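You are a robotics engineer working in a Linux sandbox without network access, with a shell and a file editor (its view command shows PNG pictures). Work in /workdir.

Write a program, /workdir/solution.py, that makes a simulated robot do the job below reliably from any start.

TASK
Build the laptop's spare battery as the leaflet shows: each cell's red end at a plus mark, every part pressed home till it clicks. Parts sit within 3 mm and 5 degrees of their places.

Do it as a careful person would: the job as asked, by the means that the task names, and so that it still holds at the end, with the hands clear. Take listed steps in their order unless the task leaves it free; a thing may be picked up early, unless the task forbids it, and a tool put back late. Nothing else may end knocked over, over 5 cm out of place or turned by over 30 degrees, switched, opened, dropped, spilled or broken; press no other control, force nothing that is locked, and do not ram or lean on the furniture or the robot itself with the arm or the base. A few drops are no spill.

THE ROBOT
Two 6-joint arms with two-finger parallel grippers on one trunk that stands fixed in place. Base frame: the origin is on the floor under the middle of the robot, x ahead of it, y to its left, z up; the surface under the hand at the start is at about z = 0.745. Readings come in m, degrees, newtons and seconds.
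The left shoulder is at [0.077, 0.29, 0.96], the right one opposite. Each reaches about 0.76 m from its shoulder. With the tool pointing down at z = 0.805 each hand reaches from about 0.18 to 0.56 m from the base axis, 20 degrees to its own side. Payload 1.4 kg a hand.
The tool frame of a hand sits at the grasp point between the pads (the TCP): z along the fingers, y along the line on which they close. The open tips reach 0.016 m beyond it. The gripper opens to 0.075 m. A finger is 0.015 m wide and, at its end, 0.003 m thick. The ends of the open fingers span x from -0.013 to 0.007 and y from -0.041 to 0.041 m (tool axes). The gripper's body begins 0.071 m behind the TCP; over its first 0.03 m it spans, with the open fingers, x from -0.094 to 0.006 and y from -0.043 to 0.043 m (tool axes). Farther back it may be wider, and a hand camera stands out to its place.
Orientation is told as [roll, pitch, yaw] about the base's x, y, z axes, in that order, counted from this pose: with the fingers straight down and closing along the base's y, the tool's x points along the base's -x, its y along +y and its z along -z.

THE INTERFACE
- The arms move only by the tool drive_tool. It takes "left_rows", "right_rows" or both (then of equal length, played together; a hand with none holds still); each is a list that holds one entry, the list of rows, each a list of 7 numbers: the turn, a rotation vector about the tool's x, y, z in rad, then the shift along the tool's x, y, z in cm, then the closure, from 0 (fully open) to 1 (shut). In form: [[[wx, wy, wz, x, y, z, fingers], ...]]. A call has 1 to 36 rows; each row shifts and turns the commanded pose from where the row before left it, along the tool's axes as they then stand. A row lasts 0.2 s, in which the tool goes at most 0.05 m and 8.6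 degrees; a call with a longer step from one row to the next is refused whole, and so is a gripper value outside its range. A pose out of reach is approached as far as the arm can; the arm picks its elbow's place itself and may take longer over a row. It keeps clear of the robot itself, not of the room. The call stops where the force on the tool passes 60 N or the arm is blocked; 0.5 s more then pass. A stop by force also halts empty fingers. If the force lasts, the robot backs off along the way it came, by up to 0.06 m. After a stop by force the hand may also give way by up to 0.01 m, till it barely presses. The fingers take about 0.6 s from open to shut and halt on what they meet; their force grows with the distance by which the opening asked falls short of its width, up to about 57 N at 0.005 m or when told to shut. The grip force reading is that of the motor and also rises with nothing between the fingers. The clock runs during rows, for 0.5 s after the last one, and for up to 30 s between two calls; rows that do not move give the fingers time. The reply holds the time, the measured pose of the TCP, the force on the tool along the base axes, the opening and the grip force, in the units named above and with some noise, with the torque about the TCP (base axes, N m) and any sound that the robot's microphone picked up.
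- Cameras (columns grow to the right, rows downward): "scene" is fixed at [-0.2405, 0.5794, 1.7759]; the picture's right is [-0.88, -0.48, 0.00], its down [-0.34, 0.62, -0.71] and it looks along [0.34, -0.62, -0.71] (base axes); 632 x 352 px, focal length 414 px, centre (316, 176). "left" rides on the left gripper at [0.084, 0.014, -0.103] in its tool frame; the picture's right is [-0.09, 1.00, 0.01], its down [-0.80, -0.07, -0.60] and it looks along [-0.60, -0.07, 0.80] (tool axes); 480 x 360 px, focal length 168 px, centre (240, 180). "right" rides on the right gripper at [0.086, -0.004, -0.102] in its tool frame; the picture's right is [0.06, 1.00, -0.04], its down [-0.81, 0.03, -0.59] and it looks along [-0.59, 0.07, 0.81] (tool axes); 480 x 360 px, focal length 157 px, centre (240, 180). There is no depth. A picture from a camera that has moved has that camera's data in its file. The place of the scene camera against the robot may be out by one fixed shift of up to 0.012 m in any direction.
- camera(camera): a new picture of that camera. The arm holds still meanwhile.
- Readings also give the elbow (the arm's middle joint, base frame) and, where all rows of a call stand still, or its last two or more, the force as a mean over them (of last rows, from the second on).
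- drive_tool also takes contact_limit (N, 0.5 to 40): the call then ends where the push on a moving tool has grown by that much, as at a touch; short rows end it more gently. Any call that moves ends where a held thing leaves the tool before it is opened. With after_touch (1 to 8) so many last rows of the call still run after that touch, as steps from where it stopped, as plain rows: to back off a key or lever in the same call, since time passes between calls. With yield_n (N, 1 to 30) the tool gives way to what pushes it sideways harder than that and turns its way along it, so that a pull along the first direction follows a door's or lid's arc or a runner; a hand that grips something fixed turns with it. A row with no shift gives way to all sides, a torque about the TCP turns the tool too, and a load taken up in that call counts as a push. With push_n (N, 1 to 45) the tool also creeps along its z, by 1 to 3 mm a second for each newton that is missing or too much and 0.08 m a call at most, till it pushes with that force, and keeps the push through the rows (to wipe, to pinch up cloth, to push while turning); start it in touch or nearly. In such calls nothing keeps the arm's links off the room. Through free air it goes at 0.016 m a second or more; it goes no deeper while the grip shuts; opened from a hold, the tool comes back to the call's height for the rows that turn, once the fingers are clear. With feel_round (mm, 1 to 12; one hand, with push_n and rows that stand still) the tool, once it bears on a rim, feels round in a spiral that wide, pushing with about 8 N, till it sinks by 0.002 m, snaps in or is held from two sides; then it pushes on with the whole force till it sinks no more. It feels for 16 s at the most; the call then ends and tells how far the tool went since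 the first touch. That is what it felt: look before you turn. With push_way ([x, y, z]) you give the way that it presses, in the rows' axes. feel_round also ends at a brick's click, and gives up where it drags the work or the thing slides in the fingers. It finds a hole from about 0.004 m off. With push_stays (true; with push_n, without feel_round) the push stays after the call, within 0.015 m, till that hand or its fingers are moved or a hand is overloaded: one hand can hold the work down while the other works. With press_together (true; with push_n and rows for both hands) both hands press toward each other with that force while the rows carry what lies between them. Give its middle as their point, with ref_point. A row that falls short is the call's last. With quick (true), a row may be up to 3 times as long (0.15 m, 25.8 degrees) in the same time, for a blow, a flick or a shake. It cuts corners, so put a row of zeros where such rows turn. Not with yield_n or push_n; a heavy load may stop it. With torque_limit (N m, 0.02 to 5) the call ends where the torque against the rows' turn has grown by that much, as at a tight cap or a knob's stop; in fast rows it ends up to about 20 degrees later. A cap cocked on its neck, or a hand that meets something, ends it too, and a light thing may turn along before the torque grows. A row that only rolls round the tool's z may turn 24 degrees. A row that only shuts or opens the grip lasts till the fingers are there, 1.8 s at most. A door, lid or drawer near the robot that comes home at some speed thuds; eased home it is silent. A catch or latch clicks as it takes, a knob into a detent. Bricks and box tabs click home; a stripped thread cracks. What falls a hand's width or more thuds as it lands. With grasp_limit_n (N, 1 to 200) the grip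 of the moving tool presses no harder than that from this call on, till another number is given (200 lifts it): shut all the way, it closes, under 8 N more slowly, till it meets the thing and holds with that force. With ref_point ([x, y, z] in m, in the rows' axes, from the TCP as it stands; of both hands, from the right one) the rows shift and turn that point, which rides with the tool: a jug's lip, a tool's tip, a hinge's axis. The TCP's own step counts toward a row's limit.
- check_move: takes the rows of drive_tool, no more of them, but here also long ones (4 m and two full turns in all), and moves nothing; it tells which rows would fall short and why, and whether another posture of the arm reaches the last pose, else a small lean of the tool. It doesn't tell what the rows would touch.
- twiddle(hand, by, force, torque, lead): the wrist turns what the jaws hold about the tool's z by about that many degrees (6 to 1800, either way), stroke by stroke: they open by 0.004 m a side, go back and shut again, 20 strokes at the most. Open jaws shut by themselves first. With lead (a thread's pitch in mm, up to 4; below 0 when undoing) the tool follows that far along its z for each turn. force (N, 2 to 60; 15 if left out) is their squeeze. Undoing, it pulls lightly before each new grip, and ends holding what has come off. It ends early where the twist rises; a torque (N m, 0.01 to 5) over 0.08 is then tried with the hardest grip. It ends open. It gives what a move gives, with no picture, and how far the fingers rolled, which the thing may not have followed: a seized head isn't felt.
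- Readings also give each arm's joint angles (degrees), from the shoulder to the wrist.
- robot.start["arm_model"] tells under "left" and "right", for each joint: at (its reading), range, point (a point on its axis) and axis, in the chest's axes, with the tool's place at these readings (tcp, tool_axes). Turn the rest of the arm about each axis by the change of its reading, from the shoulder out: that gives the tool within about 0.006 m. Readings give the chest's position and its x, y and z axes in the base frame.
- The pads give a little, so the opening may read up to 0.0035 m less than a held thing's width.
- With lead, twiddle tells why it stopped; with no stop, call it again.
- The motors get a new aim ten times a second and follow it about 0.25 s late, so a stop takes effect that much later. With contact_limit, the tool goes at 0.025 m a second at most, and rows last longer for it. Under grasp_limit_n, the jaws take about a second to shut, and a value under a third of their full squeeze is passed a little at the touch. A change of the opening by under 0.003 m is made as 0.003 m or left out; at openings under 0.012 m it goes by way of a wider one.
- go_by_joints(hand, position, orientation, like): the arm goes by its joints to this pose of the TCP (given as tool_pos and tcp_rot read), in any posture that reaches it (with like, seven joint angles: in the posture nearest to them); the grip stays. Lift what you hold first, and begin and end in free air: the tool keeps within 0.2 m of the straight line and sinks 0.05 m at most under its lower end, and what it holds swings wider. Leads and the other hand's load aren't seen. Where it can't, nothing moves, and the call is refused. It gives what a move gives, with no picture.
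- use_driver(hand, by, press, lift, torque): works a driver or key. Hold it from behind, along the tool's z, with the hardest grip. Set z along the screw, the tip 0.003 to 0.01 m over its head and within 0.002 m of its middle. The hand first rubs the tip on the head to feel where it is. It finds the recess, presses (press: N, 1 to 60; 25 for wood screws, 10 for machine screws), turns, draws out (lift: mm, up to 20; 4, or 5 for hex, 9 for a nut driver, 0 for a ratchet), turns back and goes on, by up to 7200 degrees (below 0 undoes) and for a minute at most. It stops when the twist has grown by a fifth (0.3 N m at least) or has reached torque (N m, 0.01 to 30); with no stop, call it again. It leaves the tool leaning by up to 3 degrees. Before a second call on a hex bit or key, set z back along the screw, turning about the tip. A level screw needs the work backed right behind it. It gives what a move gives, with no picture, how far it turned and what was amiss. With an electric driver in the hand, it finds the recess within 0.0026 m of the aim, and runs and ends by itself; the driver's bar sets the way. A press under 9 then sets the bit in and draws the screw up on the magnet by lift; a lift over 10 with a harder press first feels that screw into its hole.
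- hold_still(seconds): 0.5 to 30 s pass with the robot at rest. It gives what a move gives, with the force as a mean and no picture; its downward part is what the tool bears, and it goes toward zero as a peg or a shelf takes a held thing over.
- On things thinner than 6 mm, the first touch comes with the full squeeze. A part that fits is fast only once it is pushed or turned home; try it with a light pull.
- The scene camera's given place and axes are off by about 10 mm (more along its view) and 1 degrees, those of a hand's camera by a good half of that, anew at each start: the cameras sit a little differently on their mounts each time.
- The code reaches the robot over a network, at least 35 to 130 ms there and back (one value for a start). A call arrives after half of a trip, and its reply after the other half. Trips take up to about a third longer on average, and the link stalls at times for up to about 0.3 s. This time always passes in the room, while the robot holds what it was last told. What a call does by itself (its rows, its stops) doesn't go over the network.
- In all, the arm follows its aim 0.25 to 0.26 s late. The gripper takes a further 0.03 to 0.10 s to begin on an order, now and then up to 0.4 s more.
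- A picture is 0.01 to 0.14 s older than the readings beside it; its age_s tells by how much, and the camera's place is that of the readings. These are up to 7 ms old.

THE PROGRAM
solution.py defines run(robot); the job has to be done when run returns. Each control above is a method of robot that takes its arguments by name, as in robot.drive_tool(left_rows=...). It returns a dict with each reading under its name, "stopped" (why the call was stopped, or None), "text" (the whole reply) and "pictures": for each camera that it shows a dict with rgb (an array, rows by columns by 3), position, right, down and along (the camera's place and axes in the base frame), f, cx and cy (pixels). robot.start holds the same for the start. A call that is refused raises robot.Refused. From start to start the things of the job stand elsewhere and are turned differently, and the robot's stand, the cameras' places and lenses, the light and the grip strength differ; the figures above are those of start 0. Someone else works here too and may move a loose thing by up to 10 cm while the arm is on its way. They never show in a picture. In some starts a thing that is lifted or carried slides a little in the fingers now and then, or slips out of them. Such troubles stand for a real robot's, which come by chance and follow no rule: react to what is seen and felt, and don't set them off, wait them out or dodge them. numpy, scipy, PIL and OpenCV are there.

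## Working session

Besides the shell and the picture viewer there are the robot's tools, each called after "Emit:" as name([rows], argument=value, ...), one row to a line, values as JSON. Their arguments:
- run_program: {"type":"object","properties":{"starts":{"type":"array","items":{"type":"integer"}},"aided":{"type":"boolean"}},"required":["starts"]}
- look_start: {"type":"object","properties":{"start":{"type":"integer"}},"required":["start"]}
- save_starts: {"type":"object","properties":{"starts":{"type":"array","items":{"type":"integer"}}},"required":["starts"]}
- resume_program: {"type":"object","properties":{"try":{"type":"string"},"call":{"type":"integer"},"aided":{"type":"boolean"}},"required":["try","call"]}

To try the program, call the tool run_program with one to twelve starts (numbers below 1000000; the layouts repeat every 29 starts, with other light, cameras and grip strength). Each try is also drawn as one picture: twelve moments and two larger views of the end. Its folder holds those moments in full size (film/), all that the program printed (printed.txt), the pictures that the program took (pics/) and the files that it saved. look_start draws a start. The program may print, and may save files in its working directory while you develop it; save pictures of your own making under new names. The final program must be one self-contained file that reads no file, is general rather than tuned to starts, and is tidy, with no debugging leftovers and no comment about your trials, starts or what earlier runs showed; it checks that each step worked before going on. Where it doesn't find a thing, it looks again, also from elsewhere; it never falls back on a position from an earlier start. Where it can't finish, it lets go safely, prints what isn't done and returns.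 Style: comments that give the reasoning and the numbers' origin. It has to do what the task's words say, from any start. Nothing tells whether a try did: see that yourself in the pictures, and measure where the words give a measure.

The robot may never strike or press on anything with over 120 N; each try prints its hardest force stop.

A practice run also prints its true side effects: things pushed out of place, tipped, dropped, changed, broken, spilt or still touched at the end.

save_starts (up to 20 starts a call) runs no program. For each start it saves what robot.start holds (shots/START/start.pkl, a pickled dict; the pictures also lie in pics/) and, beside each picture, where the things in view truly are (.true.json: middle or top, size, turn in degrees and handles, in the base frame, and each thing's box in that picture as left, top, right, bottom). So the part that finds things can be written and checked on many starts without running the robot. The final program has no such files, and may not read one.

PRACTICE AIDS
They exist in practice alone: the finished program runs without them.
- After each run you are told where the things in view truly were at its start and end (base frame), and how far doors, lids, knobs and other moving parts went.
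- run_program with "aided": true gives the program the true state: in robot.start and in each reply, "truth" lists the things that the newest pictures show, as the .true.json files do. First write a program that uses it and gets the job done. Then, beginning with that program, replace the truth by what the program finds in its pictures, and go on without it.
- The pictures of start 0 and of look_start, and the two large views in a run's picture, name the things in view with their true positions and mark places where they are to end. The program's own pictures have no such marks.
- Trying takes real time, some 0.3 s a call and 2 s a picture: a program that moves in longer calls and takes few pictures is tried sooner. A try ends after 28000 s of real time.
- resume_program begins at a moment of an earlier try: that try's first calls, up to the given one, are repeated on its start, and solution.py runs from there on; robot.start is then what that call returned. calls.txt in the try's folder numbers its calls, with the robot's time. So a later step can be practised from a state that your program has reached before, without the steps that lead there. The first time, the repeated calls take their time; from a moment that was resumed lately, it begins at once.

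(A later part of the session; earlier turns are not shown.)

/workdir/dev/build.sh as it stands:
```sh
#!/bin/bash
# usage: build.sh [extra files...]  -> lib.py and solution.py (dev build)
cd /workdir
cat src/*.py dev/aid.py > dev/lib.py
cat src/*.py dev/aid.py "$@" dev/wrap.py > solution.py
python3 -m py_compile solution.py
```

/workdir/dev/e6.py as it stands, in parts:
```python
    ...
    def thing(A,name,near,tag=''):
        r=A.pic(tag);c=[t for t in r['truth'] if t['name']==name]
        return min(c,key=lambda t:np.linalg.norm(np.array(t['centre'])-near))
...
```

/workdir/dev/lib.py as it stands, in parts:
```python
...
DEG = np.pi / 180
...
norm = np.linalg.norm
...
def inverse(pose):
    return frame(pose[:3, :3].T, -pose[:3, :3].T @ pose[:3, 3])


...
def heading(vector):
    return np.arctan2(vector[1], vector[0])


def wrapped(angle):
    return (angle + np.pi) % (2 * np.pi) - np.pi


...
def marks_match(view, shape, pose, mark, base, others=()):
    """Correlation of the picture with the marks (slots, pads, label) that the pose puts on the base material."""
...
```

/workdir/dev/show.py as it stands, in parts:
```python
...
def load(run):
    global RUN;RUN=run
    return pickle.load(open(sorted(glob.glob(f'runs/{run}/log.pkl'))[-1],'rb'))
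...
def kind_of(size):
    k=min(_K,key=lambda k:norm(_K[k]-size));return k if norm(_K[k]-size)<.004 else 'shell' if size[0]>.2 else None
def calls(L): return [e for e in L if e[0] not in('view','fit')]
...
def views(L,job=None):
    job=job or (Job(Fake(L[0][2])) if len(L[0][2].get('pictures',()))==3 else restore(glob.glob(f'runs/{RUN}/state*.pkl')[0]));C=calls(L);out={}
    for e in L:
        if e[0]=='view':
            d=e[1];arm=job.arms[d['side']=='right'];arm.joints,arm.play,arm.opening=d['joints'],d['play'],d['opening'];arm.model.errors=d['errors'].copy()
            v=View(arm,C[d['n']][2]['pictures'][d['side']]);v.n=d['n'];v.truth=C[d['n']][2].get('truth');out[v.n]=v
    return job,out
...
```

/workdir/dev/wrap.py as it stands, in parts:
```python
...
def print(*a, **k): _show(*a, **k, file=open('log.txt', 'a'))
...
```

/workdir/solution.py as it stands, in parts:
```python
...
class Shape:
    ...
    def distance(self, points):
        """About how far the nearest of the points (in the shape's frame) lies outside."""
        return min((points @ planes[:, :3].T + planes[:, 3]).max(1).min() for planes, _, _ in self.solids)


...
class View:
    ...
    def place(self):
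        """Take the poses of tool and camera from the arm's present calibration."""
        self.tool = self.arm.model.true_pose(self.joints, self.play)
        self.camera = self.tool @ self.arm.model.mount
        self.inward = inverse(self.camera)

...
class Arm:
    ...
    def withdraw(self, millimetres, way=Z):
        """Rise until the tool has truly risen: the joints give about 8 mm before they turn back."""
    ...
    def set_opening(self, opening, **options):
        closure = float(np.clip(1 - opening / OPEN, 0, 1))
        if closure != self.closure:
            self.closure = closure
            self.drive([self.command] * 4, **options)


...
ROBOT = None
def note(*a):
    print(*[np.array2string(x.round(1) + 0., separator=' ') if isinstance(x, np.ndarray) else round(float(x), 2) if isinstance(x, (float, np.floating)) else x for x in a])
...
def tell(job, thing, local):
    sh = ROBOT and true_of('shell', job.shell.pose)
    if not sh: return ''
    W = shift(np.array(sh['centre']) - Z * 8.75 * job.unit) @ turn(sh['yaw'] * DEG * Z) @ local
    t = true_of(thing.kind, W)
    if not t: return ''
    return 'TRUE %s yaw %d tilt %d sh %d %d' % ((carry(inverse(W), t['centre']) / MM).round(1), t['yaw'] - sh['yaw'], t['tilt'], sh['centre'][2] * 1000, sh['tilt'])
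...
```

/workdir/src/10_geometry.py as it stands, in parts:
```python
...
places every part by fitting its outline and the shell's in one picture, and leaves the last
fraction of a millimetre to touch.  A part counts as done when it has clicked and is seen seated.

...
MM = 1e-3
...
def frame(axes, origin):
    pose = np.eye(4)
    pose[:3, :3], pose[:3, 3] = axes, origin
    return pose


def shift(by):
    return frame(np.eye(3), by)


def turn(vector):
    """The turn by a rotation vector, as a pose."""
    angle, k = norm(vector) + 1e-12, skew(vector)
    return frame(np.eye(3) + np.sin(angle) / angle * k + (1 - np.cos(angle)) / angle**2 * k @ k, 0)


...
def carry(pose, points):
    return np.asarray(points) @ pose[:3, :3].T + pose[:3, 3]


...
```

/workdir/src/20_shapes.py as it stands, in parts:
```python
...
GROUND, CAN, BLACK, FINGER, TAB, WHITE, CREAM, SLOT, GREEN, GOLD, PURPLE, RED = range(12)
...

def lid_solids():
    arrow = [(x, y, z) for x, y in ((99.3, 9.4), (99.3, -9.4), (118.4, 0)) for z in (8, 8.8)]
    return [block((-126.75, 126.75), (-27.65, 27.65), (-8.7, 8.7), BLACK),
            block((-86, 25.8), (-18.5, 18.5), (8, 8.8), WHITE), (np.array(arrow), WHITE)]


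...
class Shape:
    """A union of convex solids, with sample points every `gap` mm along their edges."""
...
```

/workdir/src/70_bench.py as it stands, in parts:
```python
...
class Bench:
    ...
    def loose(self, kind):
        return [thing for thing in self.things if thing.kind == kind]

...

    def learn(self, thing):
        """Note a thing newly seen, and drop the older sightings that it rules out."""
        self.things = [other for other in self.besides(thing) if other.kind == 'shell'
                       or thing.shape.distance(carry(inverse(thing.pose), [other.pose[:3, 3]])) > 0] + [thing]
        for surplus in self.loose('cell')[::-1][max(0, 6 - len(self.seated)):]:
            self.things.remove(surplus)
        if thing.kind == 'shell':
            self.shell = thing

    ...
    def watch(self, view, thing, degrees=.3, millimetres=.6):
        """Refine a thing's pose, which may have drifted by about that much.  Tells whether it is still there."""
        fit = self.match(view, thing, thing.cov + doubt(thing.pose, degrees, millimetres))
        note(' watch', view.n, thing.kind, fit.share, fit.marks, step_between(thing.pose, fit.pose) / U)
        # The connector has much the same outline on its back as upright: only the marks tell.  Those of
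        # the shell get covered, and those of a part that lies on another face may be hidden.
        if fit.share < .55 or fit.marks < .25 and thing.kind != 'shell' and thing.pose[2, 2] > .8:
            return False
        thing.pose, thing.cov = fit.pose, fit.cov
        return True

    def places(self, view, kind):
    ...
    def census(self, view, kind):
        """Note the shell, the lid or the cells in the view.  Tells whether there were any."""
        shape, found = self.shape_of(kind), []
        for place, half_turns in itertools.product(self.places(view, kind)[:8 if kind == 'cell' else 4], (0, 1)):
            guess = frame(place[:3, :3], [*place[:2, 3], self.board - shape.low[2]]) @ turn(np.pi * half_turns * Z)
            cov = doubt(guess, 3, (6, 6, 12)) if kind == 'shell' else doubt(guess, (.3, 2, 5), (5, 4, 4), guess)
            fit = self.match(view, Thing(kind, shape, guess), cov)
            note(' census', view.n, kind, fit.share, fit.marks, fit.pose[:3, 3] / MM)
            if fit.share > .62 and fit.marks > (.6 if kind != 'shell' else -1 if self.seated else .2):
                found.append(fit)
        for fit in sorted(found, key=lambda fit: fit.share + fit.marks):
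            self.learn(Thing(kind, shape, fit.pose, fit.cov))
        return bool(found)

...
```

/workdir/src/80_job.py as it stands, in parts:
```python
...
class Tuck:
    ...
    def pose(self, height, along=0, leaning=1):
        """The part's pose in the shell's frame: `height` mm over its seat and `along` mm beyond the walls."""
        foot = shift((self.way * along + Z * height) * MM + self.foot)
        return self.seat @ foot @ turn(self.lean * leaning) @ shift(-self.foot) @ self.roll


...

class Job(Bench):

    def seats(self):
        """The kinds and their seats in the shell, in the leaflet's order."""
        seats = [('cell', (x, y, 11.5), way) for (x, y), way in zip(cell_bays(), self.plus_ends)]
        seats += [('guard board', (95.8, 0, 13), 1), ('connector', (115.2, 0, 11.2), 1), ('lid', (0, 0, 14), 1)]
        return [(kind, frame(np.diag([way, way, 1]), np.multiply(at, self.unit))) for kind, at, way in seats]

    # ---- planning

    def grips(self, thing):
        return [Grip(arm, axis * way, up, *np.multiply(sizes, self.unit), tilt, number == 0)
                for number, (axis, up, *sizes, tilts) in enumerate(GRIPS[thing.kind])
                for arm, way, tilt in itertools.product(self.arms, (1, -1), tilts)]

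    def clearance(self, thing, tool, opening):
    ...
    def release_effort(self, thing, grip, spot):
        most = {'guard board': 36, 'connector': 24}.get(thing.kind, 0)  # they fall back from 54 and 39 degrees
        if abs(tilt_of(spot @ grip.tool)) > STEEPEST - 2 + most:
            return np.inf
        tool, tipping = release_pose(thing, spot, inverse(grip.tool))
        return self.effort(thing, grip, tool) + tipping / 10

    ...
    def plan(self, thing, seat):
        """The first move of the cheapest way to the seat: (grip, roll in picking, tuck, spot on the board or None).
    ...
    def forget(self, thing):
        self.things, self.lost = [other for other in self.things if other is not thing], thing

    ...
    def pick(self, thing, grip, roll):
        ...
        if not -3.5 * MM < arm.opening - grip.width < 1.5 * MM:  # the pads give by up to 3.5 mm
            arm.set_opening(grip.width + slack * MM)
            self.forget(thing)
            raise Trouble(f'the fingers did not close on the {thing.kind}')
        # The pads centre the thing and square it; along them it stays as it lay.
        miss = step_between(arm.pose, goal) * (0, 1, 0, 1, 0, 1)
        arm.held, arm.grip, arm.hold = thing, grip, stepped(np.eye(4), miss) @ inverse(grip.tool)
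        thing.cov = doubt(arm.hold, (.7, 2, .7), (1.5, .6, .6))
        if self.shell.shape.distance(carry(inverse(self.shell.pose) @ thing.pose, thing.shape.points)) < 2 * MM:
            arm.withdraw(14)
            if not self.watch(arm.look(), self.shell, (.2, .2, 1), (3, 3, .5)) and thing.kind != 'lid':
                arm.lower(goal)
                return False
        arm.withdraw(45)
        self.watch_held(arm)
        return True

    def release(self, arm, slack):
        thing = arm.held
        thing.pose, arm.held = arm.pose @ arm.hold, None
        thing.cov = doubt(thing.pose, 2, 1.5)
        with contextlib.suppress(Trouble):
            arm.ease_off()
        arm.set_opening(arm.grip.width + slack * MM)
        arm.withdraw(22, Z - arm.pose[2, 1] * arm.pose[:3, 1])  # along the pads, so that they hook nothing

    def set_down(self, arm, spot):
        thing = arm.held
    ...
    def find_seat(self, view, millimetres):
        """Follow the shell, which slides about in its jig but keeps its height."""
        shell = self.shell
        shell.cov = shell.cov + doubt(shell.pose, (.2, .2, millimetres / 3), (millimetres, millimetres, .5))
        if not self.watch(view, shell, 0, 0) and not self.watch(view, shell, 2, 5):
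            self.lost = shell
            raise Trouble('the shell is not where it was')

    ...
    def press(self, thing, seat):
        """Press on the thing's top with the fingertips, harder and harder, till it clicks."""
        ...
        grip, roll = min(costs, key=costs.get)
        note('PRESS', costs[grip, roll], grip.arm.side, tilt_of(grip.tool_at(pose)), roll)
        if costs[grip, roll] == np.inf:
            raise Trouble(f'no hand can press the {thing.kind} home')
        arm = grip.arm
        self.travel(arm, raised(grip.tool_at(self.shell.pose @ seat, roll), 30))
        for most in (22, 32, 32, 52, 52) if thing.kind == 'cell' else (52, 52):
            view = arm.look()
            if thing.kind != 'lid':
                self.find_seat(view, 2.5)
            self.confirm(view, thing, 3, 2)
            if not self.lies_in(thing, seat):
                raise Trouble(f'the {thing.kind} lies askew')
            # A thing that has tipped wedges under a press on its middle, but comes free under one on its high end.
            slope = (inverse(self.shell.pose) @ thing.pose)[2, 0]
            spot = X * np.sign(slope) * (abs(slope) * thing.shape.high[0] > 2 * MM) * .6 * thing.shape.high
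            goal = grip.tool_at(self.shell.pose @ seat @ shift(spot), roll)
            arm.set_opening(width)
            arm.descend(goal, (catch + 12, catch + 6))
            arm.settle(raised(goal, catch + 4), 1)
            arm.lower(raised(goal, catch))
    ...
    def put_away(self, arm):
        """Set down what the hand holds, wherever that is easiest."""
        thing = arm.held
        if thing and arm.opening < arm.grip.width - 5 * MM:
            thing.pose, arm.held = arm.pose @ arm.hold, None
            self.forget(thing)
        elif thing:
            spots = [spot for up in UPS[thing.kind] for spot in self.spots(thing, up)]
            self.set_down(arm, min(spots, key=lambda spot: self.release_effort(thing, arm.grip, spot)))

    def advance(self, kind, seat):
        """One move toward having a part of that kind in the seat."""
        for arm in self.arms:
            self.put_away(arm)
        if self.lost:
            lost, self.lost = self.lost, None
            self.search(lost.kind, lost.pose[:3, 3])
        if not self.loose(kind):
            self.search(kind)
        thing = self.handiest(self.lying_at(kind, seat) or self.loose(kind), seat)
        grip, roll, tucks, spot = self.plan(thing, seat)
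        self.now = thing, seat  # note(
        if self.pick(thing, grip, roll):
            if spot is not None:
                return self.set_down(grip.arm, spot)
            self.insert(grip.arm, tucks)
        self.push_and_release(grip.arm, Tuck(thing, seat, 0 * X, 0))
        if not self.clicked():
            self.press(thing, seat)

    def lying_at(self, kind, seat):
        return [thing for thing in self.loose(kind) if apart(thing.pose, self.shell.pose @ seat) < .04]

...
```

View /workdir/v/a.png

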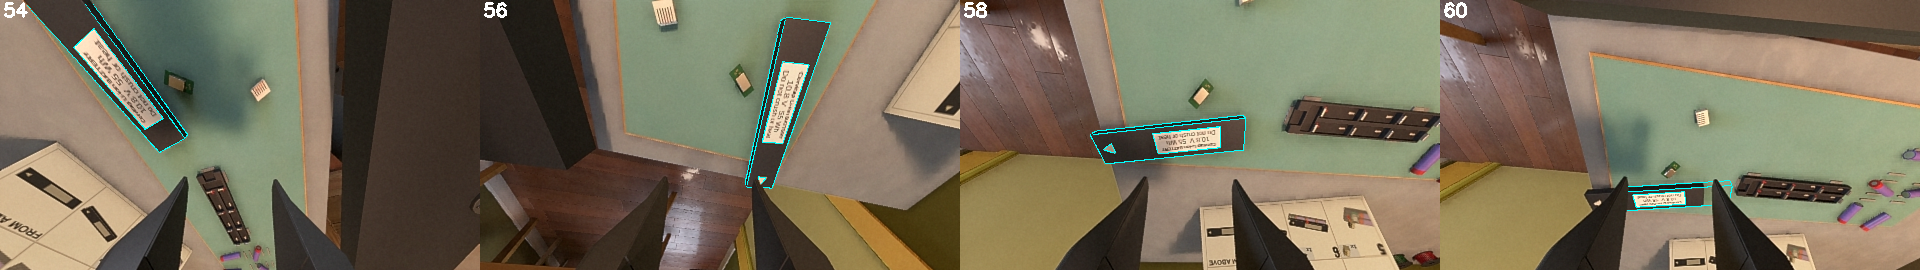

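```bash
cd /workdir && cat dev/show.py dev/ed.py; for r in runs/04* runs/039* runs/036*; do grep -h "watch [0-9]* lid" $r/log.txt | head -2 | awk '{printf "%s/%s ", $4,$5}'; done
```

```text
"""python3 -m dev.show RUN  n1,n2..|all [zoom] [crop]  -> v/a.png overlays of the last fits on each picture"""
import os;os.environ['OPENBLAS_NUM_THREADS']='1'
import sys,pickle,glob,types
from dev.lib import *
from dev.mont import mont
np.set_printoptions(suppress=True,linewidth=200,precision=2)
def load(run):
    global RUN;RUN=run
    return pickle.load(open(sorted(glob.glob(f'runs/{run}/log.pkl'))[-1],'rb'))
_K={k:(lambda s:s.high-s.low)(Shape(f())) for k,f in SOLIDS.items()}
def kind_of(size):
    k=min(_K,key=lambda k:norm(_K[k]-size));return k if norm(_K[k]-size)<.004 else 'shell' if size[0]>.2 else None
def calls(L): return [e for e in L if e[0] not in('view','fit')]
class Fake:
    def __init__(s,start): s.start=start
def views(L,job=None):
    job=job or (Job(Fake(L[0][2])) if len(L[0][2].get('pictures',()))==3 else restore(glob.glob(f'runs/{RUN}/state*.pkl')[0]));C=calls(L);out={}
    for e in L:
        if e[0]=='view':
            d=e[1];arm=job.arms[d['side']=='right'];arm.joints,arm.play,arm.opening=d['joints'],d['play'],d['opening'];arm.model.errors=d['errors'].copy()
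            v=View(arm,C[d['n']][2]['pictures'][d['side']]);v.n=d['n'];v.truth=C[d['n']][2].get('truth');out[v.n]=v
    return job,out
def shape_at(kd,n,scale):
    S=[k for k in sorted(int(f.split('state')[1][:-4]) for f in glob.glob(f'runs/{RUN}/state*.pkl')) if k<=n]
    return restore(f'runs/{RUN}/state{S[-1]}.pkl').shape_of(kd) if S and kd=='shell' else Shape(SOLIDS[kd](),scale)
def overlay(v,items,k=2,box=None):
    x0,y0,x1,y1=box or (0,0,480,270)
    im=cv2.resize(np.clip(v.rgb,0,255).astype('u1')[y0:y1,x0:x1],None,fx=k,fy=k,interpolation=cv2.INTER_CUBIC)
    for j,(sh,pose) in enumerate(items):
        o=Outline(v,sh,pose,items[:j]+items[j+1:])
        for x,y in (o.pixels-(x0,y0)+.5)*k-.5: cv2.circle(im,(int(round(x)),int(round(y))),0 if k<5 else 1,[(0,255,255),(255,255,0),(0,255,0)][j%3],-1)
    cv2.putText(im,str(getattr(v,'n','')),(3,16),0,.6,(255,255,255),2)
    return im
if __name__=='__main__':
    os.system('rm -f v/a.png');L=load(sys.argv[1]);job,V=views(L);k=float(sys.argv[3]) if len(sys.argv)>3 else 1
    ns=list(V) if sys.argv[2]=='all' else [n for n in V if any(int(a.split('-')[0])<=n<=int(a.split('-')[-1]) for a in sys.argv[2].split(','))]
    ims=[]
    for n in ns:
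        v=V[n];it={}
        for e in L:
            if e[0]=='fit' and e[1]['n']==n and kind_of(e[1]['size']) and not os.environ.get('RAW'):
                d=e[1];kd=kind_of(d['size']);p=v.camera@inverse(d['camera'])@d['pose']
                if kd not in it or d['share']>=it[kd][2]-.03: it[kd]=(shape_at(kd,n,d['scale']),p,d['share'])
        box=tuple(map(int,sys.argv[4].split(','))) if len(sys.argv)>4 else None
        ims.append(overlay(v,[a[:2] for a in it.values()],k,box))
    mont(ims,'v/a.png',max(1,min(len(ims),1950//ims[0].shape[1])),1,rot=False)
def sub(f,*pairs):
    s=open(f).read()
    for a,b in zip(pairs[::2],pairs[1::2]):
        assert s.count(a)==1,(s.count(a),a)
        s=s.replace(a,b)
    open(f,'w').write(s)
def between(f,a,b,new):
    s=open(f).read();i=s.index(a);j=s.index(b,i+1) if b else len(s)
    open(f,'w').write(s[:i]+new+s[j:])
0.64/0.61 0.67/0.59 0.65/0.79 0.56/0.77 0.98/0.92 0.99/0.9 0.99/0.81 0.98/0.83 0.91/0.93 0.89/0.92 0.99/0.88 0.97/0.86 1.0/0.87 1.0/0.84 0.94/0.9 0.91/0.89 1.0/0.82 0.98/0.75 0.86/0.89 0.84/0.87 0.88/0.87 0.86/0.85 0.92/0.82 0.88/0.81 0.91/0.9 0.9/0.9 0.95/0.86 0.93/0.81 0.75/0.88 0.7/0.88 1.0/0.69 0.99/0.65 0.92/0.89 0.88/0.87 
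```

```bash
cd /workdir && python3 - <<'E'
from dev.ed import *
sub('src/20_shapes.py',
"""def lid_solids():
    arrow""","""def lid_solids():
    \"\"\"Its label looks the same either way round, so only the arrow is of the marks' white.\"\"\"
    arrow""",
"(8, 8.8), WHITE), (np.array(arrow), WHITE)]","(8, 8.8), TAB), (np.array(arrow), WHITE)]")
E
sed -i 's/\bTAB\b/PALE/g' src/*.py && dev/build.sh && cat > dev/lidt.py <<'E'
from dev.show import *
import dev.show as S
for run in sys.argv[1:]:
    L=load(run);job,V=views(L);out=[]
    F=[e[1] for e in L if e[0]=='fit' and kind_of(e[1]['size'])=='lid']
    ns=sorted({d['n'] for d in F})[:4]
    for n in ns:
        v=V[n];sc=[d for d in F if d['n']==n][0]['scale'];sh=Shape(lid_solids(),sc,2.)
        T=[t for t in v.truth if t['name']=='battery lid']
        good,bad=[(-9,0,0)],[(-9,0,0)]
        for d in F:
            if d['n']!=n or d['share']<.55: continue
            p=v.camera@inverse(d['camera'])@d['pose'];m=marks_match(v,sh,p,WHITE,BLACK)
            ok=T and norm(p[:2,3]-T[0]['centre'][:2])<.03 and abs(wrapped(heading(p[:3,0])-T[0]['yaw']*DEG))<.3
            (good if ok else bad).append((m+(d['share'] if ok else 0),d['share'],m))
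        out.append('%.2f/%.2f|%.2f/%.2f'%(*max(good)[1:],*max(bad)[1:]))
    print(run,*out,sep='   ')
E
python3 -m dev.lidt $(ls runs | grep '^040\|^039\|^036\|^033') 2>&1 | tail -32; n=$(grep -m1 "watch [0-9]* lid" runs/040_start1/log.txt | awk '{print $2}'); python3 -m dev.show 040_start1 $n-$((n+3)) 2
```

```text
033_start11   0.88/0.90|0.63/0.08   0.97/0.82|0.87/0.00   0.98/0.85|0.72/0.08   0.91/0.66|0.65/-0.25
033_start2   0.83/0.87|0.59/0.07   0.88/0.90|0.58/0.06   0.93/0.00|0.61/0.12   0.94/0.88|0.64/0.05
033_start3   1.00/0.90|0.86/0.22   1.00/0.84|0.81/-0.06   1.00/0.89|0.82/0.08   1.00/0.87|0.64/0.09
033_start5   0.94/0.84|0.74/0.00   1.00/0.00|0.77/0.03   0.97/0.88|0.66/-0.00   1.00/0.00|0.81/-0.01
033_start6   0.97/0.82|0.76/-0.04   0.82/0.90|0.00/0.00   0.86/0.75|0.59/-0.06   0.82/0.83|0.62/-0.08
033_start7   0.89/0.79|0.80/0.00   0.98/0.86|0.76/0.01   1.00/0.73|0.72/-0.02   1.00/0.79|0.67/0.02
033_start8   1.00/0.00|0.78/0.19   1.00/0.76|0.94/0.00   1.00/0.82|0.68/0.08   1.00/0.81|0.58/0.14
033_start9   0.93/0.88|0.72/0.11   0.94/0.85|0.73/0.05   0.94/0.83|0.82/-0.03   1.00/0.85|0.64/0.07
036_start2   0.84/0.88|0.58/0.07   0.85/0.90|0.65/0.05   0.94/0.00|0.76/0.09   0.93/0.88|0.66/0.04
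036_start5   1.00/0.85|0.73/0.00   1.00/0.00|0.74/0.02   0.98/0.89|0.65/-0.01   1.00/0.21|0.56/0.00
036_start6   0.95/0.82|0.74/-0.06   0.79/0.90|0.00/0.00   0.91/0.76|0.72/-0.07   0.81/0.83|0.62/-0.08
036_start7   0.91/0.80|0.81/0.00   0.97/0.85|0.77/0.01   1.00/0.75|0.76/-0.02   1.00/0.79|0.61/0.01
036_start8   1.00/0.00|0.75/0.19   1.00/0.77|0.94/0.00   1.00/0.82|0.71/0.04   1.00/0.81|0.83/0.03
036_start9   0.91/0.88|0.71/0.11   0.93/0.86|0.73/0.06   0.93/0.83|0.83/-0.03   1.00/0.85|0.64/0.07
039_start10   0.97/0.86|0.70/0.05   0.95/0.89|0.77/0.09   0.98/0.88|0.74/0.10   0.91/0.88|0.71/0.06
039_start12   0.92/0.84|0.76/0.13   0.81/0.88|0.63/0.14   0.92/0.90|0.74/0.15   0.98/0.87|0.71/-0.13
039_start13   0.81/0.90|0.67/-0.03   0.94/0.86|0.69/0.00   0.95/0.89|0.69/0.00   0.90/0.86|0.00/0.00
039_start14   0.97/0.80|0.76/-0.01   1.00/0.00|0.78/-0.01   1.00/0.86|0.75/0.01   1.00/0.00|0.58/0.03
039_start15   0.87/0.00|0.00/0.00   0.96/0.82|0.85/0.08   1.00/0.00|0.80/0.13   0.95/0.83|0.70/0.00
039_start16   0.98/0.00|0.69/0.15   1.00/0.82|0.79/0.04   0.99/0.90|0.72/0.14   1.00/0.88|0.78/0.18
039_start17   0.99/0.00|0.85/0.01   1.00/0.00|0.61/0.11   1.00/0.85|0.72/0.03   1.00/0.86|0.75/0.03
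039_start7   1.00/0.77|0.92/0.00   0.86/0.86|0.62/-0.01   1.00/0.78|0.64/-0.01   1.00/0.83|0.57/0.14
040_start0   1.00/0.00|0.74/0.14   1.00/0.80|0.56/0.08   1.00/0.84|0.76/0.03   0.00/0.00|0.86/0.00
040_start1   1.00/0.85|0.81/0.00   0.99/0.91|0.77/0.10   1.00/0.87|0.74/-0.00   1.00/0.86|0.67/0.19
040_start13   0.81/0.89|0.68/-0.02   0.92/0.87|0.69/0.00   0.95/0.89|0.72/0.00   0.91/0.86|0.00/0.00
040_start15   0.86/0.00|0.00/0.00   0.96/0.83|0.83/0.09   1.00/0.00|0.81/0.12   0.94/0.80|0.72/0.00
040_start16   0.96/0.00|0.68/0.08   1.00/0.80|0.89/-0.05   1.00/0.89|0.72/0.15   1.00/0.88|0.83/0.07
040_start18   0.78/0.88|0.58/0.00   0.77/0.89|0.58/0.08   0.85/0.90|0.64/0.00   0.94/0.84|0.69/0.19
040_start19   0.97/0.00|0.57/0.25   0.99/0.85|0.79/0.00   0.98/0.87|0.85/0.01   1.00/0.00|0.63/0.19
040_start4   1.00/0.00|0.73/0.16   1.00/0.81|0.94/0.00   1.00/0.88|0.75/0.08   1.00/0.89|0.81/0.07
```

View /workdir/v/a.png

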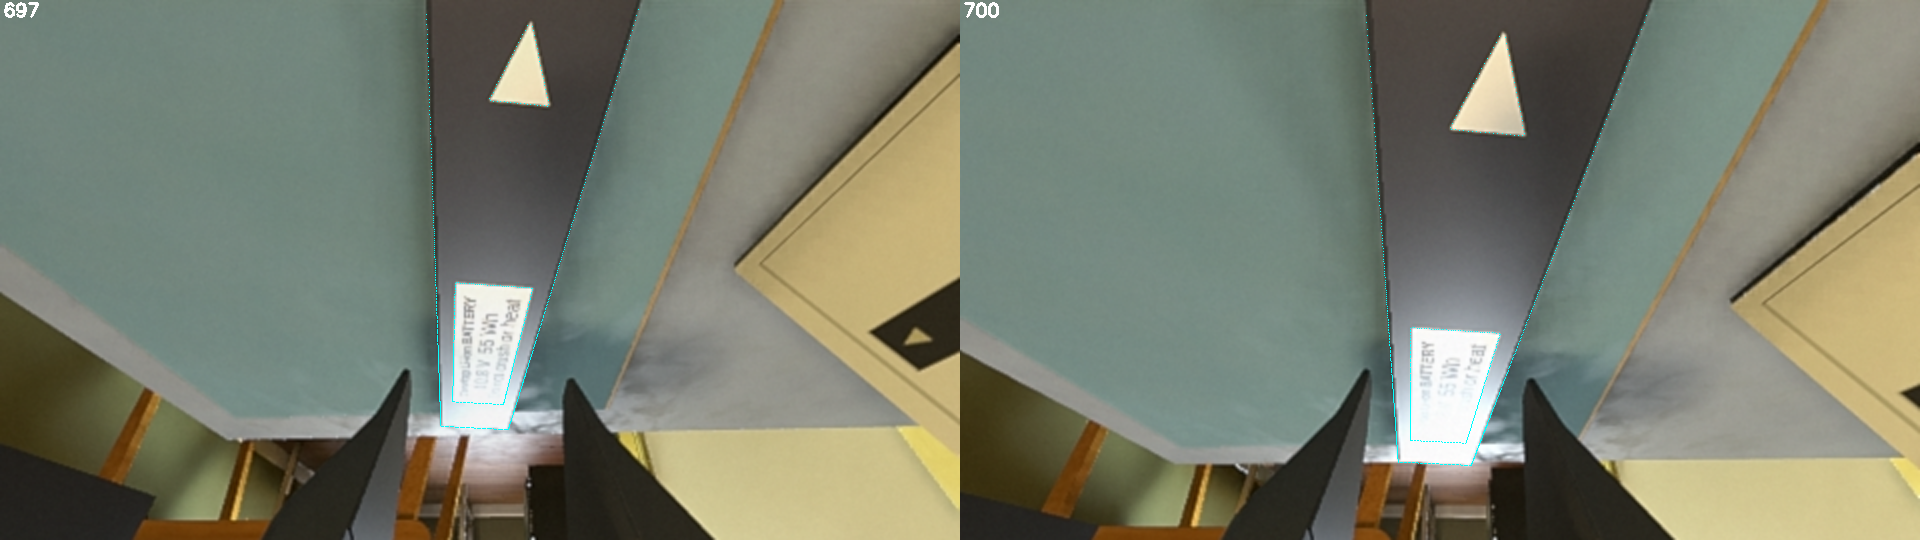

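```bash
cd /workdir && sed -n '/===== cell call 422/,$p' runs/040_start15/log.txt | cut -c1-170 | head -60; python3 -m dev.t 040_start15 422 500 shell | awk 'NR%6==1'; python3 -m dev.show 040_start15 460-482 1
```

```text
===== cell call 422 t 0
PLAN cell 2.74 10.84 left [0. 1. 0.] -19.9 0 False
 watch 425 cell 0.94 0.73 [ 0.   0.4  0.2  1.8 -0.9 -1.7]
 watch 428 cell 0.9 0.73 [ 0.   0.3  0.  -0.6 -0.5 -0.7]
  z 6.66
 grip 17.3 18.23 [ 0.2  0.2 -0.1  0.8 -0.1  2.1]
 held 438 0.9 0.88 0.89 0 [ 0.  -0.5  0.4  0.8 -0.4  0.6]
 held 442 0.59 0.64 0.65 0 [0.  0.1 0.1 0.1 0.1 0. ]
 watch 442 shell 0.82 0.89 [ 0.1  0.   0.  -0.2  0.3 -0.7]
 held 445 0.62 0.66 0.71 0 [ 0.   0.1 -0.1  0.1  0.1  0. ]
 watch 445 shell 0.83 0.84 [ 0.1  0.1  0.1 -0.5  0.4 -0.3]
  over [1. 0. 0.] [10.1  7.  -0.3 -3.1  0.2 17.5] TRUE [-2.9 -0.1 18.2] yaw 0 tilt 7 sh 767 0
  dip 12.99 [-2.   2.  12.6] [-0.3 -0.4  0.3] TRUE [-2.2  2.  13.2] yaw 0 tilt 7 sh 767 0
  drawn [ 2.3  0.4 11.2] [ 3.7 -1.2  0.2] TRUE [ 1.1  0.5 11.2] yaw 0 tilt 7 sh 767 0
  low [3.2 0.6 7.3] [ 4.  -0.7  2.9] TRUE [-0.4  1.4  8.2] yaw -1 tilt 2 sh 767 0
  level [ 9.5 -0.1 -0.2  2.4  0.1  5.9] [-0.5 -1.2  3.9] TRUE [-0.4  1.4  7.2] yaw -1 tilt 1 sh 767 0
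PRESS 16.29 left 20.59 0
 watch 477 shell 0.31 0.38 [ 0.   0.1 -1.  -3.9  1.4  0.1]
 watch 477 shell 0.34 0.38 [ 0.  -1.2 -1.5 -1.   1.1  4.2]
TROUBLE 477 the shell is not where it was
 census 479 shell 0.51 -0.16 [510.5  49.6 754.8]
 census 479 shell 0.78 0.49 [510.2  50.2 755.4]
 census 479 shell 0.27 -0.43 [ 496.2 -289.5  769.1]
 census 479 shell 0.47 -0.82 [ 487.9 -290.8  770.6]
 census 479 shell 0.54 0.56 [520.4 101.  754.8]
 census 479 shell 0.55 0.75 [523.5 118.3 755.4]
 census 479 shell 0.17 -0.13 [499.7  10.9 743.5]
 census 479 shell 0.19 0.29 [493.  -19.1 766.9]
 census 481 cell 0.01 -0.2 [521.9 117.7 759.3]
 census 481 cell 0.06 0.09 [521.  117.  759.5]
 census 481 cell 0.13 -0.17 [509.5  46.5 759.8]
 census 481 cell 0.01 0.02 [508.   46.9 759.3]
 census 483 cell 0 0.75 [496.9   5.6 758.2]
 census 483 cell 0.29 0.03 [501.3   4.7 761.9]
 census 483 cell 0.47 -0.16 [526.3 118.4 761.4]
 census 483 cell 0.36 -0.06 [526.6 117.2 761.7]
 census 483 cell 0.0 0.14 [494.9 -17.5 759.5]
 census 483 cell 0.62 0.01 [500.2  -8.  757.1]
 census 487 cell 0.57 0.85 [497.4   4.2 760.8]
 census 487 cell 0.82 0.84 [492.6  -3.  765.4]
 census 487 cell 0.6 0.18 [502.8 -17.1 760.3]
 census 487 cell 0.81 0.0 [502.3 -17.1 760. ]
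 census 487 cell 0.56 -0.11 [526.3 114.  761.2]
 census 487 cell 0.05 0.02 [527.2 114.6 761.1]
 census 487 cell 0.41 -0.05 [511.5  41.4 762.9]
 census 487 cell 0.11 0.08 [513.2  44.5 760.6]
PLAN cell inf 8.48 left [0. 1. 0.] -31.29 0 False
TROUBLE 487 no hand can take the cell where it lies
 census 490 cell 0.5 0.03 [499.9   5.  757.7]
 census 490 cell 0.5 0.69 [499.8   7.6 758. ]
 census 490 cell 0.79 0.82 [497.3   6.4 759.5]
 census 490 cell 0.52 0.0 [497.6   3.5 758.8]
 census 490 cell 0.07 0.0 [510.7  61.7 758. ]
 census 490 cell 0.11 -0.01 [511.4  61.3 758.5]
PLAN cell inf 8.48 left [0. 1. 0.] -29.55 0 False
TROUBLE 490 no hand can take the cell where it lies
 census 493 cell 0.68 0.88 [494.5  -1.4 762.1]
 census 493 cell 0.27 -0.0 [493.9  -5.7 759.7]
 census 493 cell 0.44 0.78 [498.2  11.3 759.9]
 census 493 cell 0.85 0.87 [493.    0.1 765.3]
422 None  ('shel', [534, 48, 767], -99, 0)
428 None  ('shel', [534, 48, 767], -99, 0)
434 ('l', [594, 212, 772], 32.0, 0.4)  ('shel', [534, 48, 767], -99, 0)
440 ('l', [511, 10, 829], 17.3, 0.0)  ('shel', [534, 48, 767], -99, 0)
446 ('l', [512, 6, 804], 17.3, -0.5)  ('shel', [534, 48, 767], -99, 0)
452 ('l', [511, 10, 799], 17.3, -0.5)  ('shel', [534, 48, 767], -99, 0)
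458 ('l', [510, 5, 791], 17.3, 0.1)  ('shel', [534, 48, 767], -99, 0)
464 ('l', [512, 4, 788], 17.3, 0.5)  ('shel', [534, 47, 767], -98, 0)
470 ('l', [512, 6, 786], 17.3, 5.1)  ('shel', [533, 47, 767], -98, 0)
476 ('l', [520, 6, 824], 23.0, 0.5)  ('shel', [511, 57, 767], -100, 0)
482 ('l', [383, 327, 938], 23.0, -0.2)  ('shel', [511, 57, 767], -100, 0)
488 ('l', [295, 459, 1001], 23.0, -2.0) 
494 ('l', [297, 461, 1001], 23.0, 0.9) 
```

View /workdir/v/a.png

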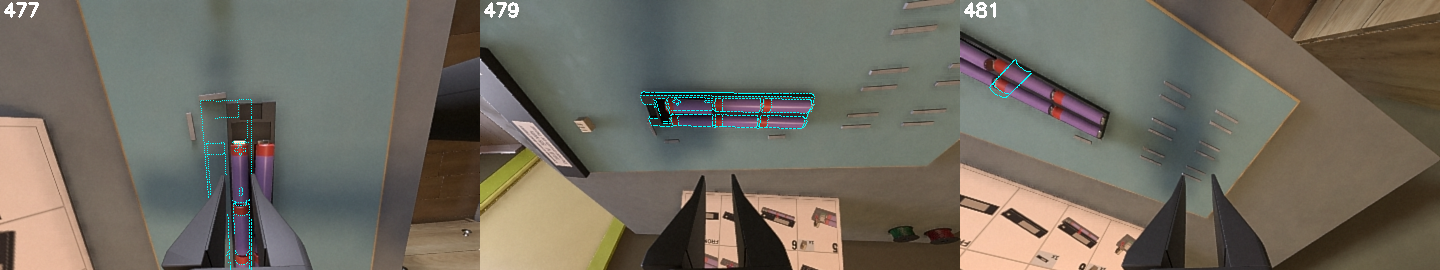

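```bash
cd /workdir && python3 -m dev.t 040_start15 469 477 shell; python3 -m dev.c 040_start15 469 477 | cut -c1-200; cat dev/c.py | head -20
```

```text
469 ('l', [511, 6, 786], 17.3, 3.9)  ('shel', [533, 47, 767], -98, 0)
470 ('l', [512, 6, 786], 17.3, 5.1)  ('shel', [533, 47, 767], -98, 0)
471 ('l', [512, 6, 786], 17.3, 2.3)  ('shel', [533, 47, 767], -98, 0)
472 ('l', [512, 6, 787], 20.2, 1.6)  ('shel', [532, 47, 767], -99, 1)
473 ('l', [506, 9, 789], 20.2, -1.7)  ('shel', [526, 51, 767], -99, 3)
474 ('l', [497, 14, 804], 20.9, -2.0)  ('shel', [516, 57, 777], -99, 8)
475 ('l', [499, 12, 820], 23.0, -1.4)  ('shel', [511, 57, 767], -100, 0)
476 ('l', [520, 6, 824], 23.0, 0.5)  ('shel', [511, 57, 767], -100, 0)
477 None  ('shel', [511, 57, 767], -100, 0)
469 l  6 [ 14.1 -15.5  10.5] 612.1 [511.5   5.7 785.6] [7.8, -18.7, -97.2] 0.0173 [-0.5, -1.2, 3.9] ([0.515, -0.001, 0.777], -99.0, 1)
470 l  5 [ -7.3  10.9 -10.9] 613.7 [511.8   5.8 786.2] [7.6, -18.6, -97.1] 0.0173 [1.5, -0.6, 5.1] ([0.515, -0.001, 0.778], -99.0, 1)
471 l  5 [-0.1  0.4 -0.6] 615.2 [511.7   5.9 786.2] [7.6, -18.6, -97.1] 0.0173 [0.8, 0.6, 2.3] ([0.514, -0.001, 0.778], -99.0, 1)
472 l  4 [-0. -0. -0.] 616.8 [512.5   5.5 787.2] [7.7, -18.6, -97.1] 0.0202 [-0.6, 1.0, 1.6] ([0.514, -0.001, 0.778], -99.0, 0)
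473 l  3 [ -6.4  -1.1 -20.8] 618.0 [506.5   9.3 788.9] [6.3, -18.0, -96.8] 0.0202 [1.0, -1.1, -1.7] ([0.508, 0.003, 0.778], -99.0, 2)
474 l  3 [ -5.9  -1.  -19.2] 619.1 [497.1  14.5 803.5] [4.4, -17.1, -96.3] 0.0209 [0.5, 0.1, -2.0] ([0.499, 0.01, 0.793], -99.0, 9)
475 l  1 [-1.7 -0.3 -5.5] 619.9 [499.3  12.3 819.7] [5.7, -17.7, -96.6] 0.023 [-0.5, -0.4, -1.4] ([0.49, 0.01, 0.778], -102.0, 47)
476 l  29 [  68.7 -171.6  -23.6] 626.3 [519.5   5.9 823.9] [2.4, 18.6, 86.1] 0.023 [-0.5, -1.0, 0.5] ([0.515, 0.005, 0.77], -100.0, 24)
from dev.show import *
C=calls(load(sys.argv[1]))
for n in range(int(sys.argv[2]),min(len(C),int(sys.argv[3])+1)):
    e=C[n];r=e[2]
    if e[0]=='drive_tool':
        k=list(e[1]);s=k[0][:-5];rows=np.array(e[1][k[0]][0]);p=np.array(r[s+'_tool_pos'])
        T=[t for t in r.get('truth',[]) if t['name'].split()[-1] in('cell','connector','lid') or t['name']=='guard board'];t=min(T,key=lambda t:norm(t['centre']-p)) if T else None
        print(n,s[0],{a:e[1][a] for a in k[1:]} or '',len(rows),(rows.sum(0)[3:6]*10).round(1),r['time'],(p*1e3).round(1),r[s+'_tcp_rot'],r[s+'_grip_width'],r[s+'_contact_force'],t and (t['centre'],t['yaw'],t['tilt']))
```

```bash
cd /workdir && cat > dev/op.py <<'E'
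from dev.show import *
for run in sys.argv[1:]:
    C=calls(load(run));last={};out=[]
    for n,e in enumerate(C):
        if e[0]=='drive_tool':
            k=list(e[1])[0];s=k[:-5];c=e[1][k][0][-1][6]
            if last.get(s)==1 and c<1:
                d=(1-c)*75-e[2][s+'_grip_width']*1e3
                out.append('%.1f'%d+('@%d'%n if d>.7 else ''))
            last[s]=c
    print(run,*out)
E
python3 -m dev.op $(ls runs | grep '^040\|^039\|^036')
```

```text
036_start2 0.1 -0.1 0.2 -0.2 1.3@392 0.2 0.1 0.1 0.1 0.4 0.4 -0.3 -0.1 0.2
036_start5 -0.1 0.1 0.1 0.1 0.2 -0.3 0.2 -0.1 -0.0 0.1 0.3 0.3 0.5 -0.4 -0.3 -0.1
036_start6 0.3 0.4 -0.0 0.4 0.3 -0.0 -0.0 0.4 0.3 0.1 -0.0 0.4 0.3 -0.1 -0.1 -0.1 -0.1 -0.2
036_start7 0.1 0.3 0.1 0.1 0.1 0.7 0.7 0.3 0.3 0.3 -0.1 -0.3 -0.1 -0.1
036_start8 0.2 0.2 0.4 0.2 0.2 0.4 -0.4 -0.0 -0.0 -0.0 0.2
036_start9 -0.2 -0.2 0.1 -0.2 0.1 0.1 0.1 0.0 0.3 -0.0 0.0 0.0
039_start10 0.3 -0.0 -0.0 -0.0 -0.0 0.3 0.3 -0.0 0.3 -0.3 0.0 -0.2 0.3 -0.0
039_start12 0.2 0.2 0.2 0.2 0.2 0.2 0.4 0.6 -0.4 -0.2 0.2
039_start13 0.0 -0.1 -0.1 -0.1 0.2 -0.1 -0.1 -0.1 -0.1 -0.1
039_start14 -0.1 -0.1 0.2 -0.1 0.2 -0.1 0.4 -0.2 -0.2 -0.3 0.1
039_start15 0.2 0.2 0.2 -0.2 0.2 -0.6 0.2
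039_start16 -0.1 0.1 0.1 0.1 0.1 0.1
039_start17 0.3 0.1 -0.1 -0.1 -0.1 0.1 0.1 0.1 0.1 0.1 0.3 -0.3 -0.1 -0.1 -0.2
039_start7 0.4 0.2 0.0 0.0 0.0 0.0 0.4 0.6 -0.1 -0.5 0.3 0.1 -0.3 0.1 -0.1
040_start0 -0.2 -0.2 0.0 -0.2 -0.2 0.0 -0.5 0.0 0.3 -0.2 -0.2 -0.4 -0.0 -0.2 -0.0 -0.0
040_start1 -0.1 -0.1 -0.1 -0.1 -0.1 -0.1 0.5 -0.3 -0.3 -0.1 -0.1
040_start13 -0.0 -0.0 -0.0 -0.0 -0.0 -0.0 -0.0 0.2 0.1 -0.3 -0.3 -0.2
040_start15 0.2 0.2 0.2 0.2 0.2 0.2 3.0@472
040_start16 0.0 0.0 1.2@229 0.0 -0.2 0.0 0.0 0.2 0.0 0.6 0.2 -0.2 0.0 0.0
040_start18 0.1 -0.1 -0.1 -0.1 -0.1 0.1 -0.1 -0.1 -0.1 0.5 -0.3 -0.3 0.0 0.0
040_start19 0.3 0.3 0.0 0.0 0.0 0.3 -0.2 0.0 0.0 -0.1 0.0 0.3 -0.2 -0.1 0.1
040_start4 0.3 0.3 0.3 0.3 0.3 0.0 0.0 0.3 0.0 0.0 0.0 0.0 -0.3 -0.4 -0.2 -0.2 0.5
```

```bash
cd /workdir && grep -c "heard.*pop" runs/0[234]*/log.txt | grep -v ':0'; grep -h "heard" runs/0[34]*/log.txt | sed 's/.*heard: \([^'"'"']*\).*/\1/' | sort | uniq -c; grep -h TROUBLE runs/03[3-9]*/log.txt runs/040*/log.txt | cut -d' ' -f3- | sed 's/row [0-9]*//; s/at [0-9]* N//' | cut -c1-80 | sort | uniq -c | sort -rn; cat dev/s.sh dev/resume.sh
```

```text
runs/033_start5/log.txt:1
runs/033_start8/log.txt:2
      3 pop
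    254 snap
      1 thud
     12 the cell lies askew
     12 stopped in  (left hand): the held thing left the tool; the commanded pose is now
      9 no hand can take the connector where it lies
      7 the cell is not where it was
      7 no hand can take the cell where it lies
      5 stopped in  (right hand): the held thing left the tool; the commanded pose is no
      4 the lid did not go into its pocket
      4 no guard board was found
      4 no cell was found
      3 the connector lies askew
      2 there is no place to look from
      2 the shell is not where it was
      2 the connector did not click home
      2 stopped in  (right hand): the force on the tool passed its limit  (the readings 
      1 the right arm could not reach
      1 the fingers did not close on the lid
      1 the fingers did not close on the connector
      1 the connector is not where it was
      1 the cell is not seen in the fingers
      1 stopped in  (right hand): the arm was blocked (hand on something outside); the c
      1 stopped in  (left hand): the force on the tool passed its limit  (the readings a
#!/bin/bash
cd /workdir; for d in runs/$1_*; do echo "--- $d"; grep "TROUBLE\|Stopped\|built\|pop\|thud\|Error\|reset\|short by" $d/log.txt | sed 's/; the commanded.*//' | cut -c1-170; grep "=====" $d/log.txt | awk '{printf "%s ", $(NF-2)}'; echo; done
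#!/bin/bash
# resume.sh RUN CALL [x.py]: dev build that continues from a checkpoint (x.py defines go(job))
cd /workdir
dev/build.sh
python3 - $1 $2 > /tmp/res.py <<'P'
import sys,base64,zlib,io
from dev.lib import *
from dev.lib import _P
j=restore(f'runs/{sys.argv[1]}/state{sys.argv[2]}.pkl');j.calibration.sightings=[];b=io.BytesIO();_P(b).dump(j)
print(f'''
def go(job): job.build()
def experiment(robot):
    import base64, zlib, io
    job = restore(io.BytesIO(zlib.decompress(base64.b64decode({base64.b64encode(zlib.compress(b.getvalue()))}))))
    for a in job.arms:
        a.robot = robot; a.read(robot.start)
        if norm((a.reading - a.command)[:3, 3]) > .015: a.command = a.reading; a.parked = False; a.closure = 1 - a.opening / OPEN
    for t in job.things: t.shape = job.shape_of(t.kind)
    go(job)
''')
P
dev/build.sh /tmp/res.py $3
```

```bash
cd /workdir && grep -B6 -A2 "heard.*pop" runs/033_start5/log.txt runs/033_start8/log.txt -h | cut -c1-140 | head -40
```

```text
  push 42 [-2.8 -3.2 39.6] TRUE [ 0.8 -0.3  0. ] yaw 0 tilt 0 sh 765 0
 watch 650 shell 0.29 0.08 [-0.1  0.2  0.6 -2.8  0.3  0.6]
===== connector call 650 t 0
PLAN connector 4.27 36.86 right [0. 1. 0.] 23.91 0 True
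 watch 654 connector 0.43 0.01 [ 0.2  0.   0.1  0.   4.8 -0.2]
 watch 654 connector 0.65 0.04 [ -1.    5.2   0.    1.4   4.7 -13.2]
   [655] ['heard: pop']
 watch 657 connector 0.57 0.07 [ 0.1  0.  -0.2 -2.7  0.4 -0.1]
  z 5.61
--
  push 32 [ 0.1  0.2 28.7] TRUE [-0.8 -0.4  1. ] yaw -1 tilt 2 sh 762 0
   [603] ['heard: snap']
  push 42 [ 2.   0.8 39.5] TRUE [ 0.2 -0.4 -0. ] yaw -1 tilt 0 sh 762 0
 watch 611 shell 0.32 0.3 [ 0.   0.4  0.1 -3.1 -0.3  1.1]
===== connector call 611 t 0
PLAN connector 5.45 19.64 right [0. 1. 0.] -32.86 0 True
   [615] ['heard: pop']
 watch 616 connector 0.87 0.51 [-1.1 -0.2 -0.4 -1.   0.1  0.1]
 watch 619 connector 0.89 0.64 [ 0.1 -0.2 -0.4 -1.  -0.5 -0.6]
--
  drawn [1.1 0.3 3.5] [-1.5 -0.4  0.1] TRUE [0. 0. 6.] yaw 0 tilt 3 sh 766 1
  low [0.8 1.2 2.2] [2.3 1.6 3.9] TRUE [0. 0. 5.] yaw -1 tilt 3 sh 766 2
  level [-0.4  0.4 -0.1 -0.5  0.3 -0.8] [-1.  -0.2  2.8] TRUE [-1.  0.  2.] yaw 0 tilt 1 sh 766 1
  push 12 [0.7 0.7 8.7] TRUE [-1.  0.  2.] yaw 0 tilt 2 sh 766 1
   [848] ['heard: snap']
  push 22 [ 0.1  0.9 17.2] TRUE [0. 0. 1.] yaw 0 tilt 2 sh 766 2
   [849] ['heard: pop']
The battery is built: every part has clicked home.
cpu 93 call 854 t 1199
```

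```bash
cd /workdir && python3 - <<'E'
from dev.ed import *
sub('src/70_bench.py',
"""        # The connector has much the same outline on its back as upright: only the marks tell.  Those of
        # the shell get covered, and those of a part that lies on another face may be hidden.
        if fit.share < .55 or fit.marks < .25 and thing.kind != 'shell' and thing.pose[2, 2] > .8:
            return False
""","""        # The connector has much the same outline on its back as upright: only the marks tell.  Those of
        # the long things may be out of view, and those of a part that lies on another face may be hidden.
        marks_show = thing.kind not in ('shell', 'lid') and thing.pose[2, 2] > .8
        glossy = thing.kind == 'lid' and fit.marks > .6  # glare can hide half of its outline
        if fit.share < (.4 if glossy else .55) or marks_show and fit.marks < .25:
            return False
""",
"""            guess = frame(place[:3, :3], [*place[:2, 3], self.board - shape.low[2]]) @ turn(np.pi * half_turns * Z)
""","""            guess = frame(place[:3, :3], [*place[:2, 3], self.board - shape.low[2]]) @ turn(np.pi * half_turns * Z)
            if kind == 'cell' and self.touches_shell([guess[:3, 3]]):  # on a catch it lies about 10 mm higher
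                ray = view.camera[:3, 3] - guess[:3, 3]
                guess = shift(ray / ray[2] * 10 * MM) @ guess
""",
"""    def learn(self, thing):""","""    def touches_shell(self, points):
        return self.shell.shape.distance(carry(inverse(self.shell.pose), points)) < 2 * MM

    def learn(self, thing):""")
sub('src/80_job.py',
"""        if self.shell.shape.distance(carry(inverse(self.shell.pose) @ thing.pose, thing.shape.points)) < 2 * MM:
""","""        if self.touches_shell(carry(thing.pose, thing.shape.points)):
""",
"""        arm.set_opening(arm.grip.width + slack * MM)
        arm.withdraw(22""","""        arm.set_opening(arm.grip.width + slack * MM)
        if arm.opening < arm.grip.width + (slack - 1) * MM:  # spread against the walls, they would lift the shell
            arm.set_opening((arm.opening + arm.grip.width) / 2)
        arm.withdraw(22""",
"""            self.set_down(arm, min(spots, key=lambda spot: self.release_effort(thing, arm.grip, spot)))
""","""            self.set_down(arm, min(spots, key=lambda spot: self.release_effort(thing, arm.grip, spot)))
            self.forget(thing)  # it may have been misjudged, so it is to be recognised afresh
""",
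"""            if thing.kind != 'lid':
                self.find_seat(view, 2.5)
""","""            if thing.kind != 'lid':
                local = inverse(self.shell.pose) @ thing.pose
                self.find_seat(view, 2.5)
                thing.pose = self.shell.pose @ local
""",
"""        if self.lost:
            lost, self.lost = self.lost, None
""","""        found_anew = self.lost or not self.loose(kind)
        if self.lost:
            lost, self.lost = self.lost, None
""",
"""        grip, roll, tucks, spot = self.plan(thing, seat)
        self.now = thing, seat  # note(
""","""        self.now = thing, seat  # note(
        if found_anew and self.lying_at(kind, seat):  # it may lie in its pocket already
            return self.press(thing, seat)
        grip, roll, tucks, spot = self.plan(thing, seat)
""",
"""class Job(Bench):

""","""class Job(Bench):
    \"\"\"Chooses grips, and carries each part from where it lies into its seat.\"\"\"

    def __init__(self, robot):
        super().__init__(robot)
        self.failed_grips, self.last_grip = [], 0  # by their numbers; after a failure another grip is preferred

""")
sub('src/10_geometry.py',"A part counts as done when it has clicked and is seen seated.","A part counts as done only when it has been heard to click.")
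E
cat > dev/final.sh <<'E'
#!/bin/bash
cd /workdir
cat src/*.py | grep -v 'note(' > solution.py
python3 -m py_compile solution.py && wc -l solution.py && awk 'length>120{print FILENAME": "FNR": "length}' solution.py; grep -n "tell(\|checkpoint\|ROBOT\|view\.n\b\| U\b" solution.py
E
chmod +x dev/final.sh; dev/final.sh; dev/build.sh
```

```text
1652 solution.py
solution.py: 160: 127
solution.py: 176: 121
solution.py: 449: 125
solution.py: 844: 129
solution.py: 874: 121
solution.py: 904: 125
solution.py: 1020: 122
solution.py: 1109: 125
```

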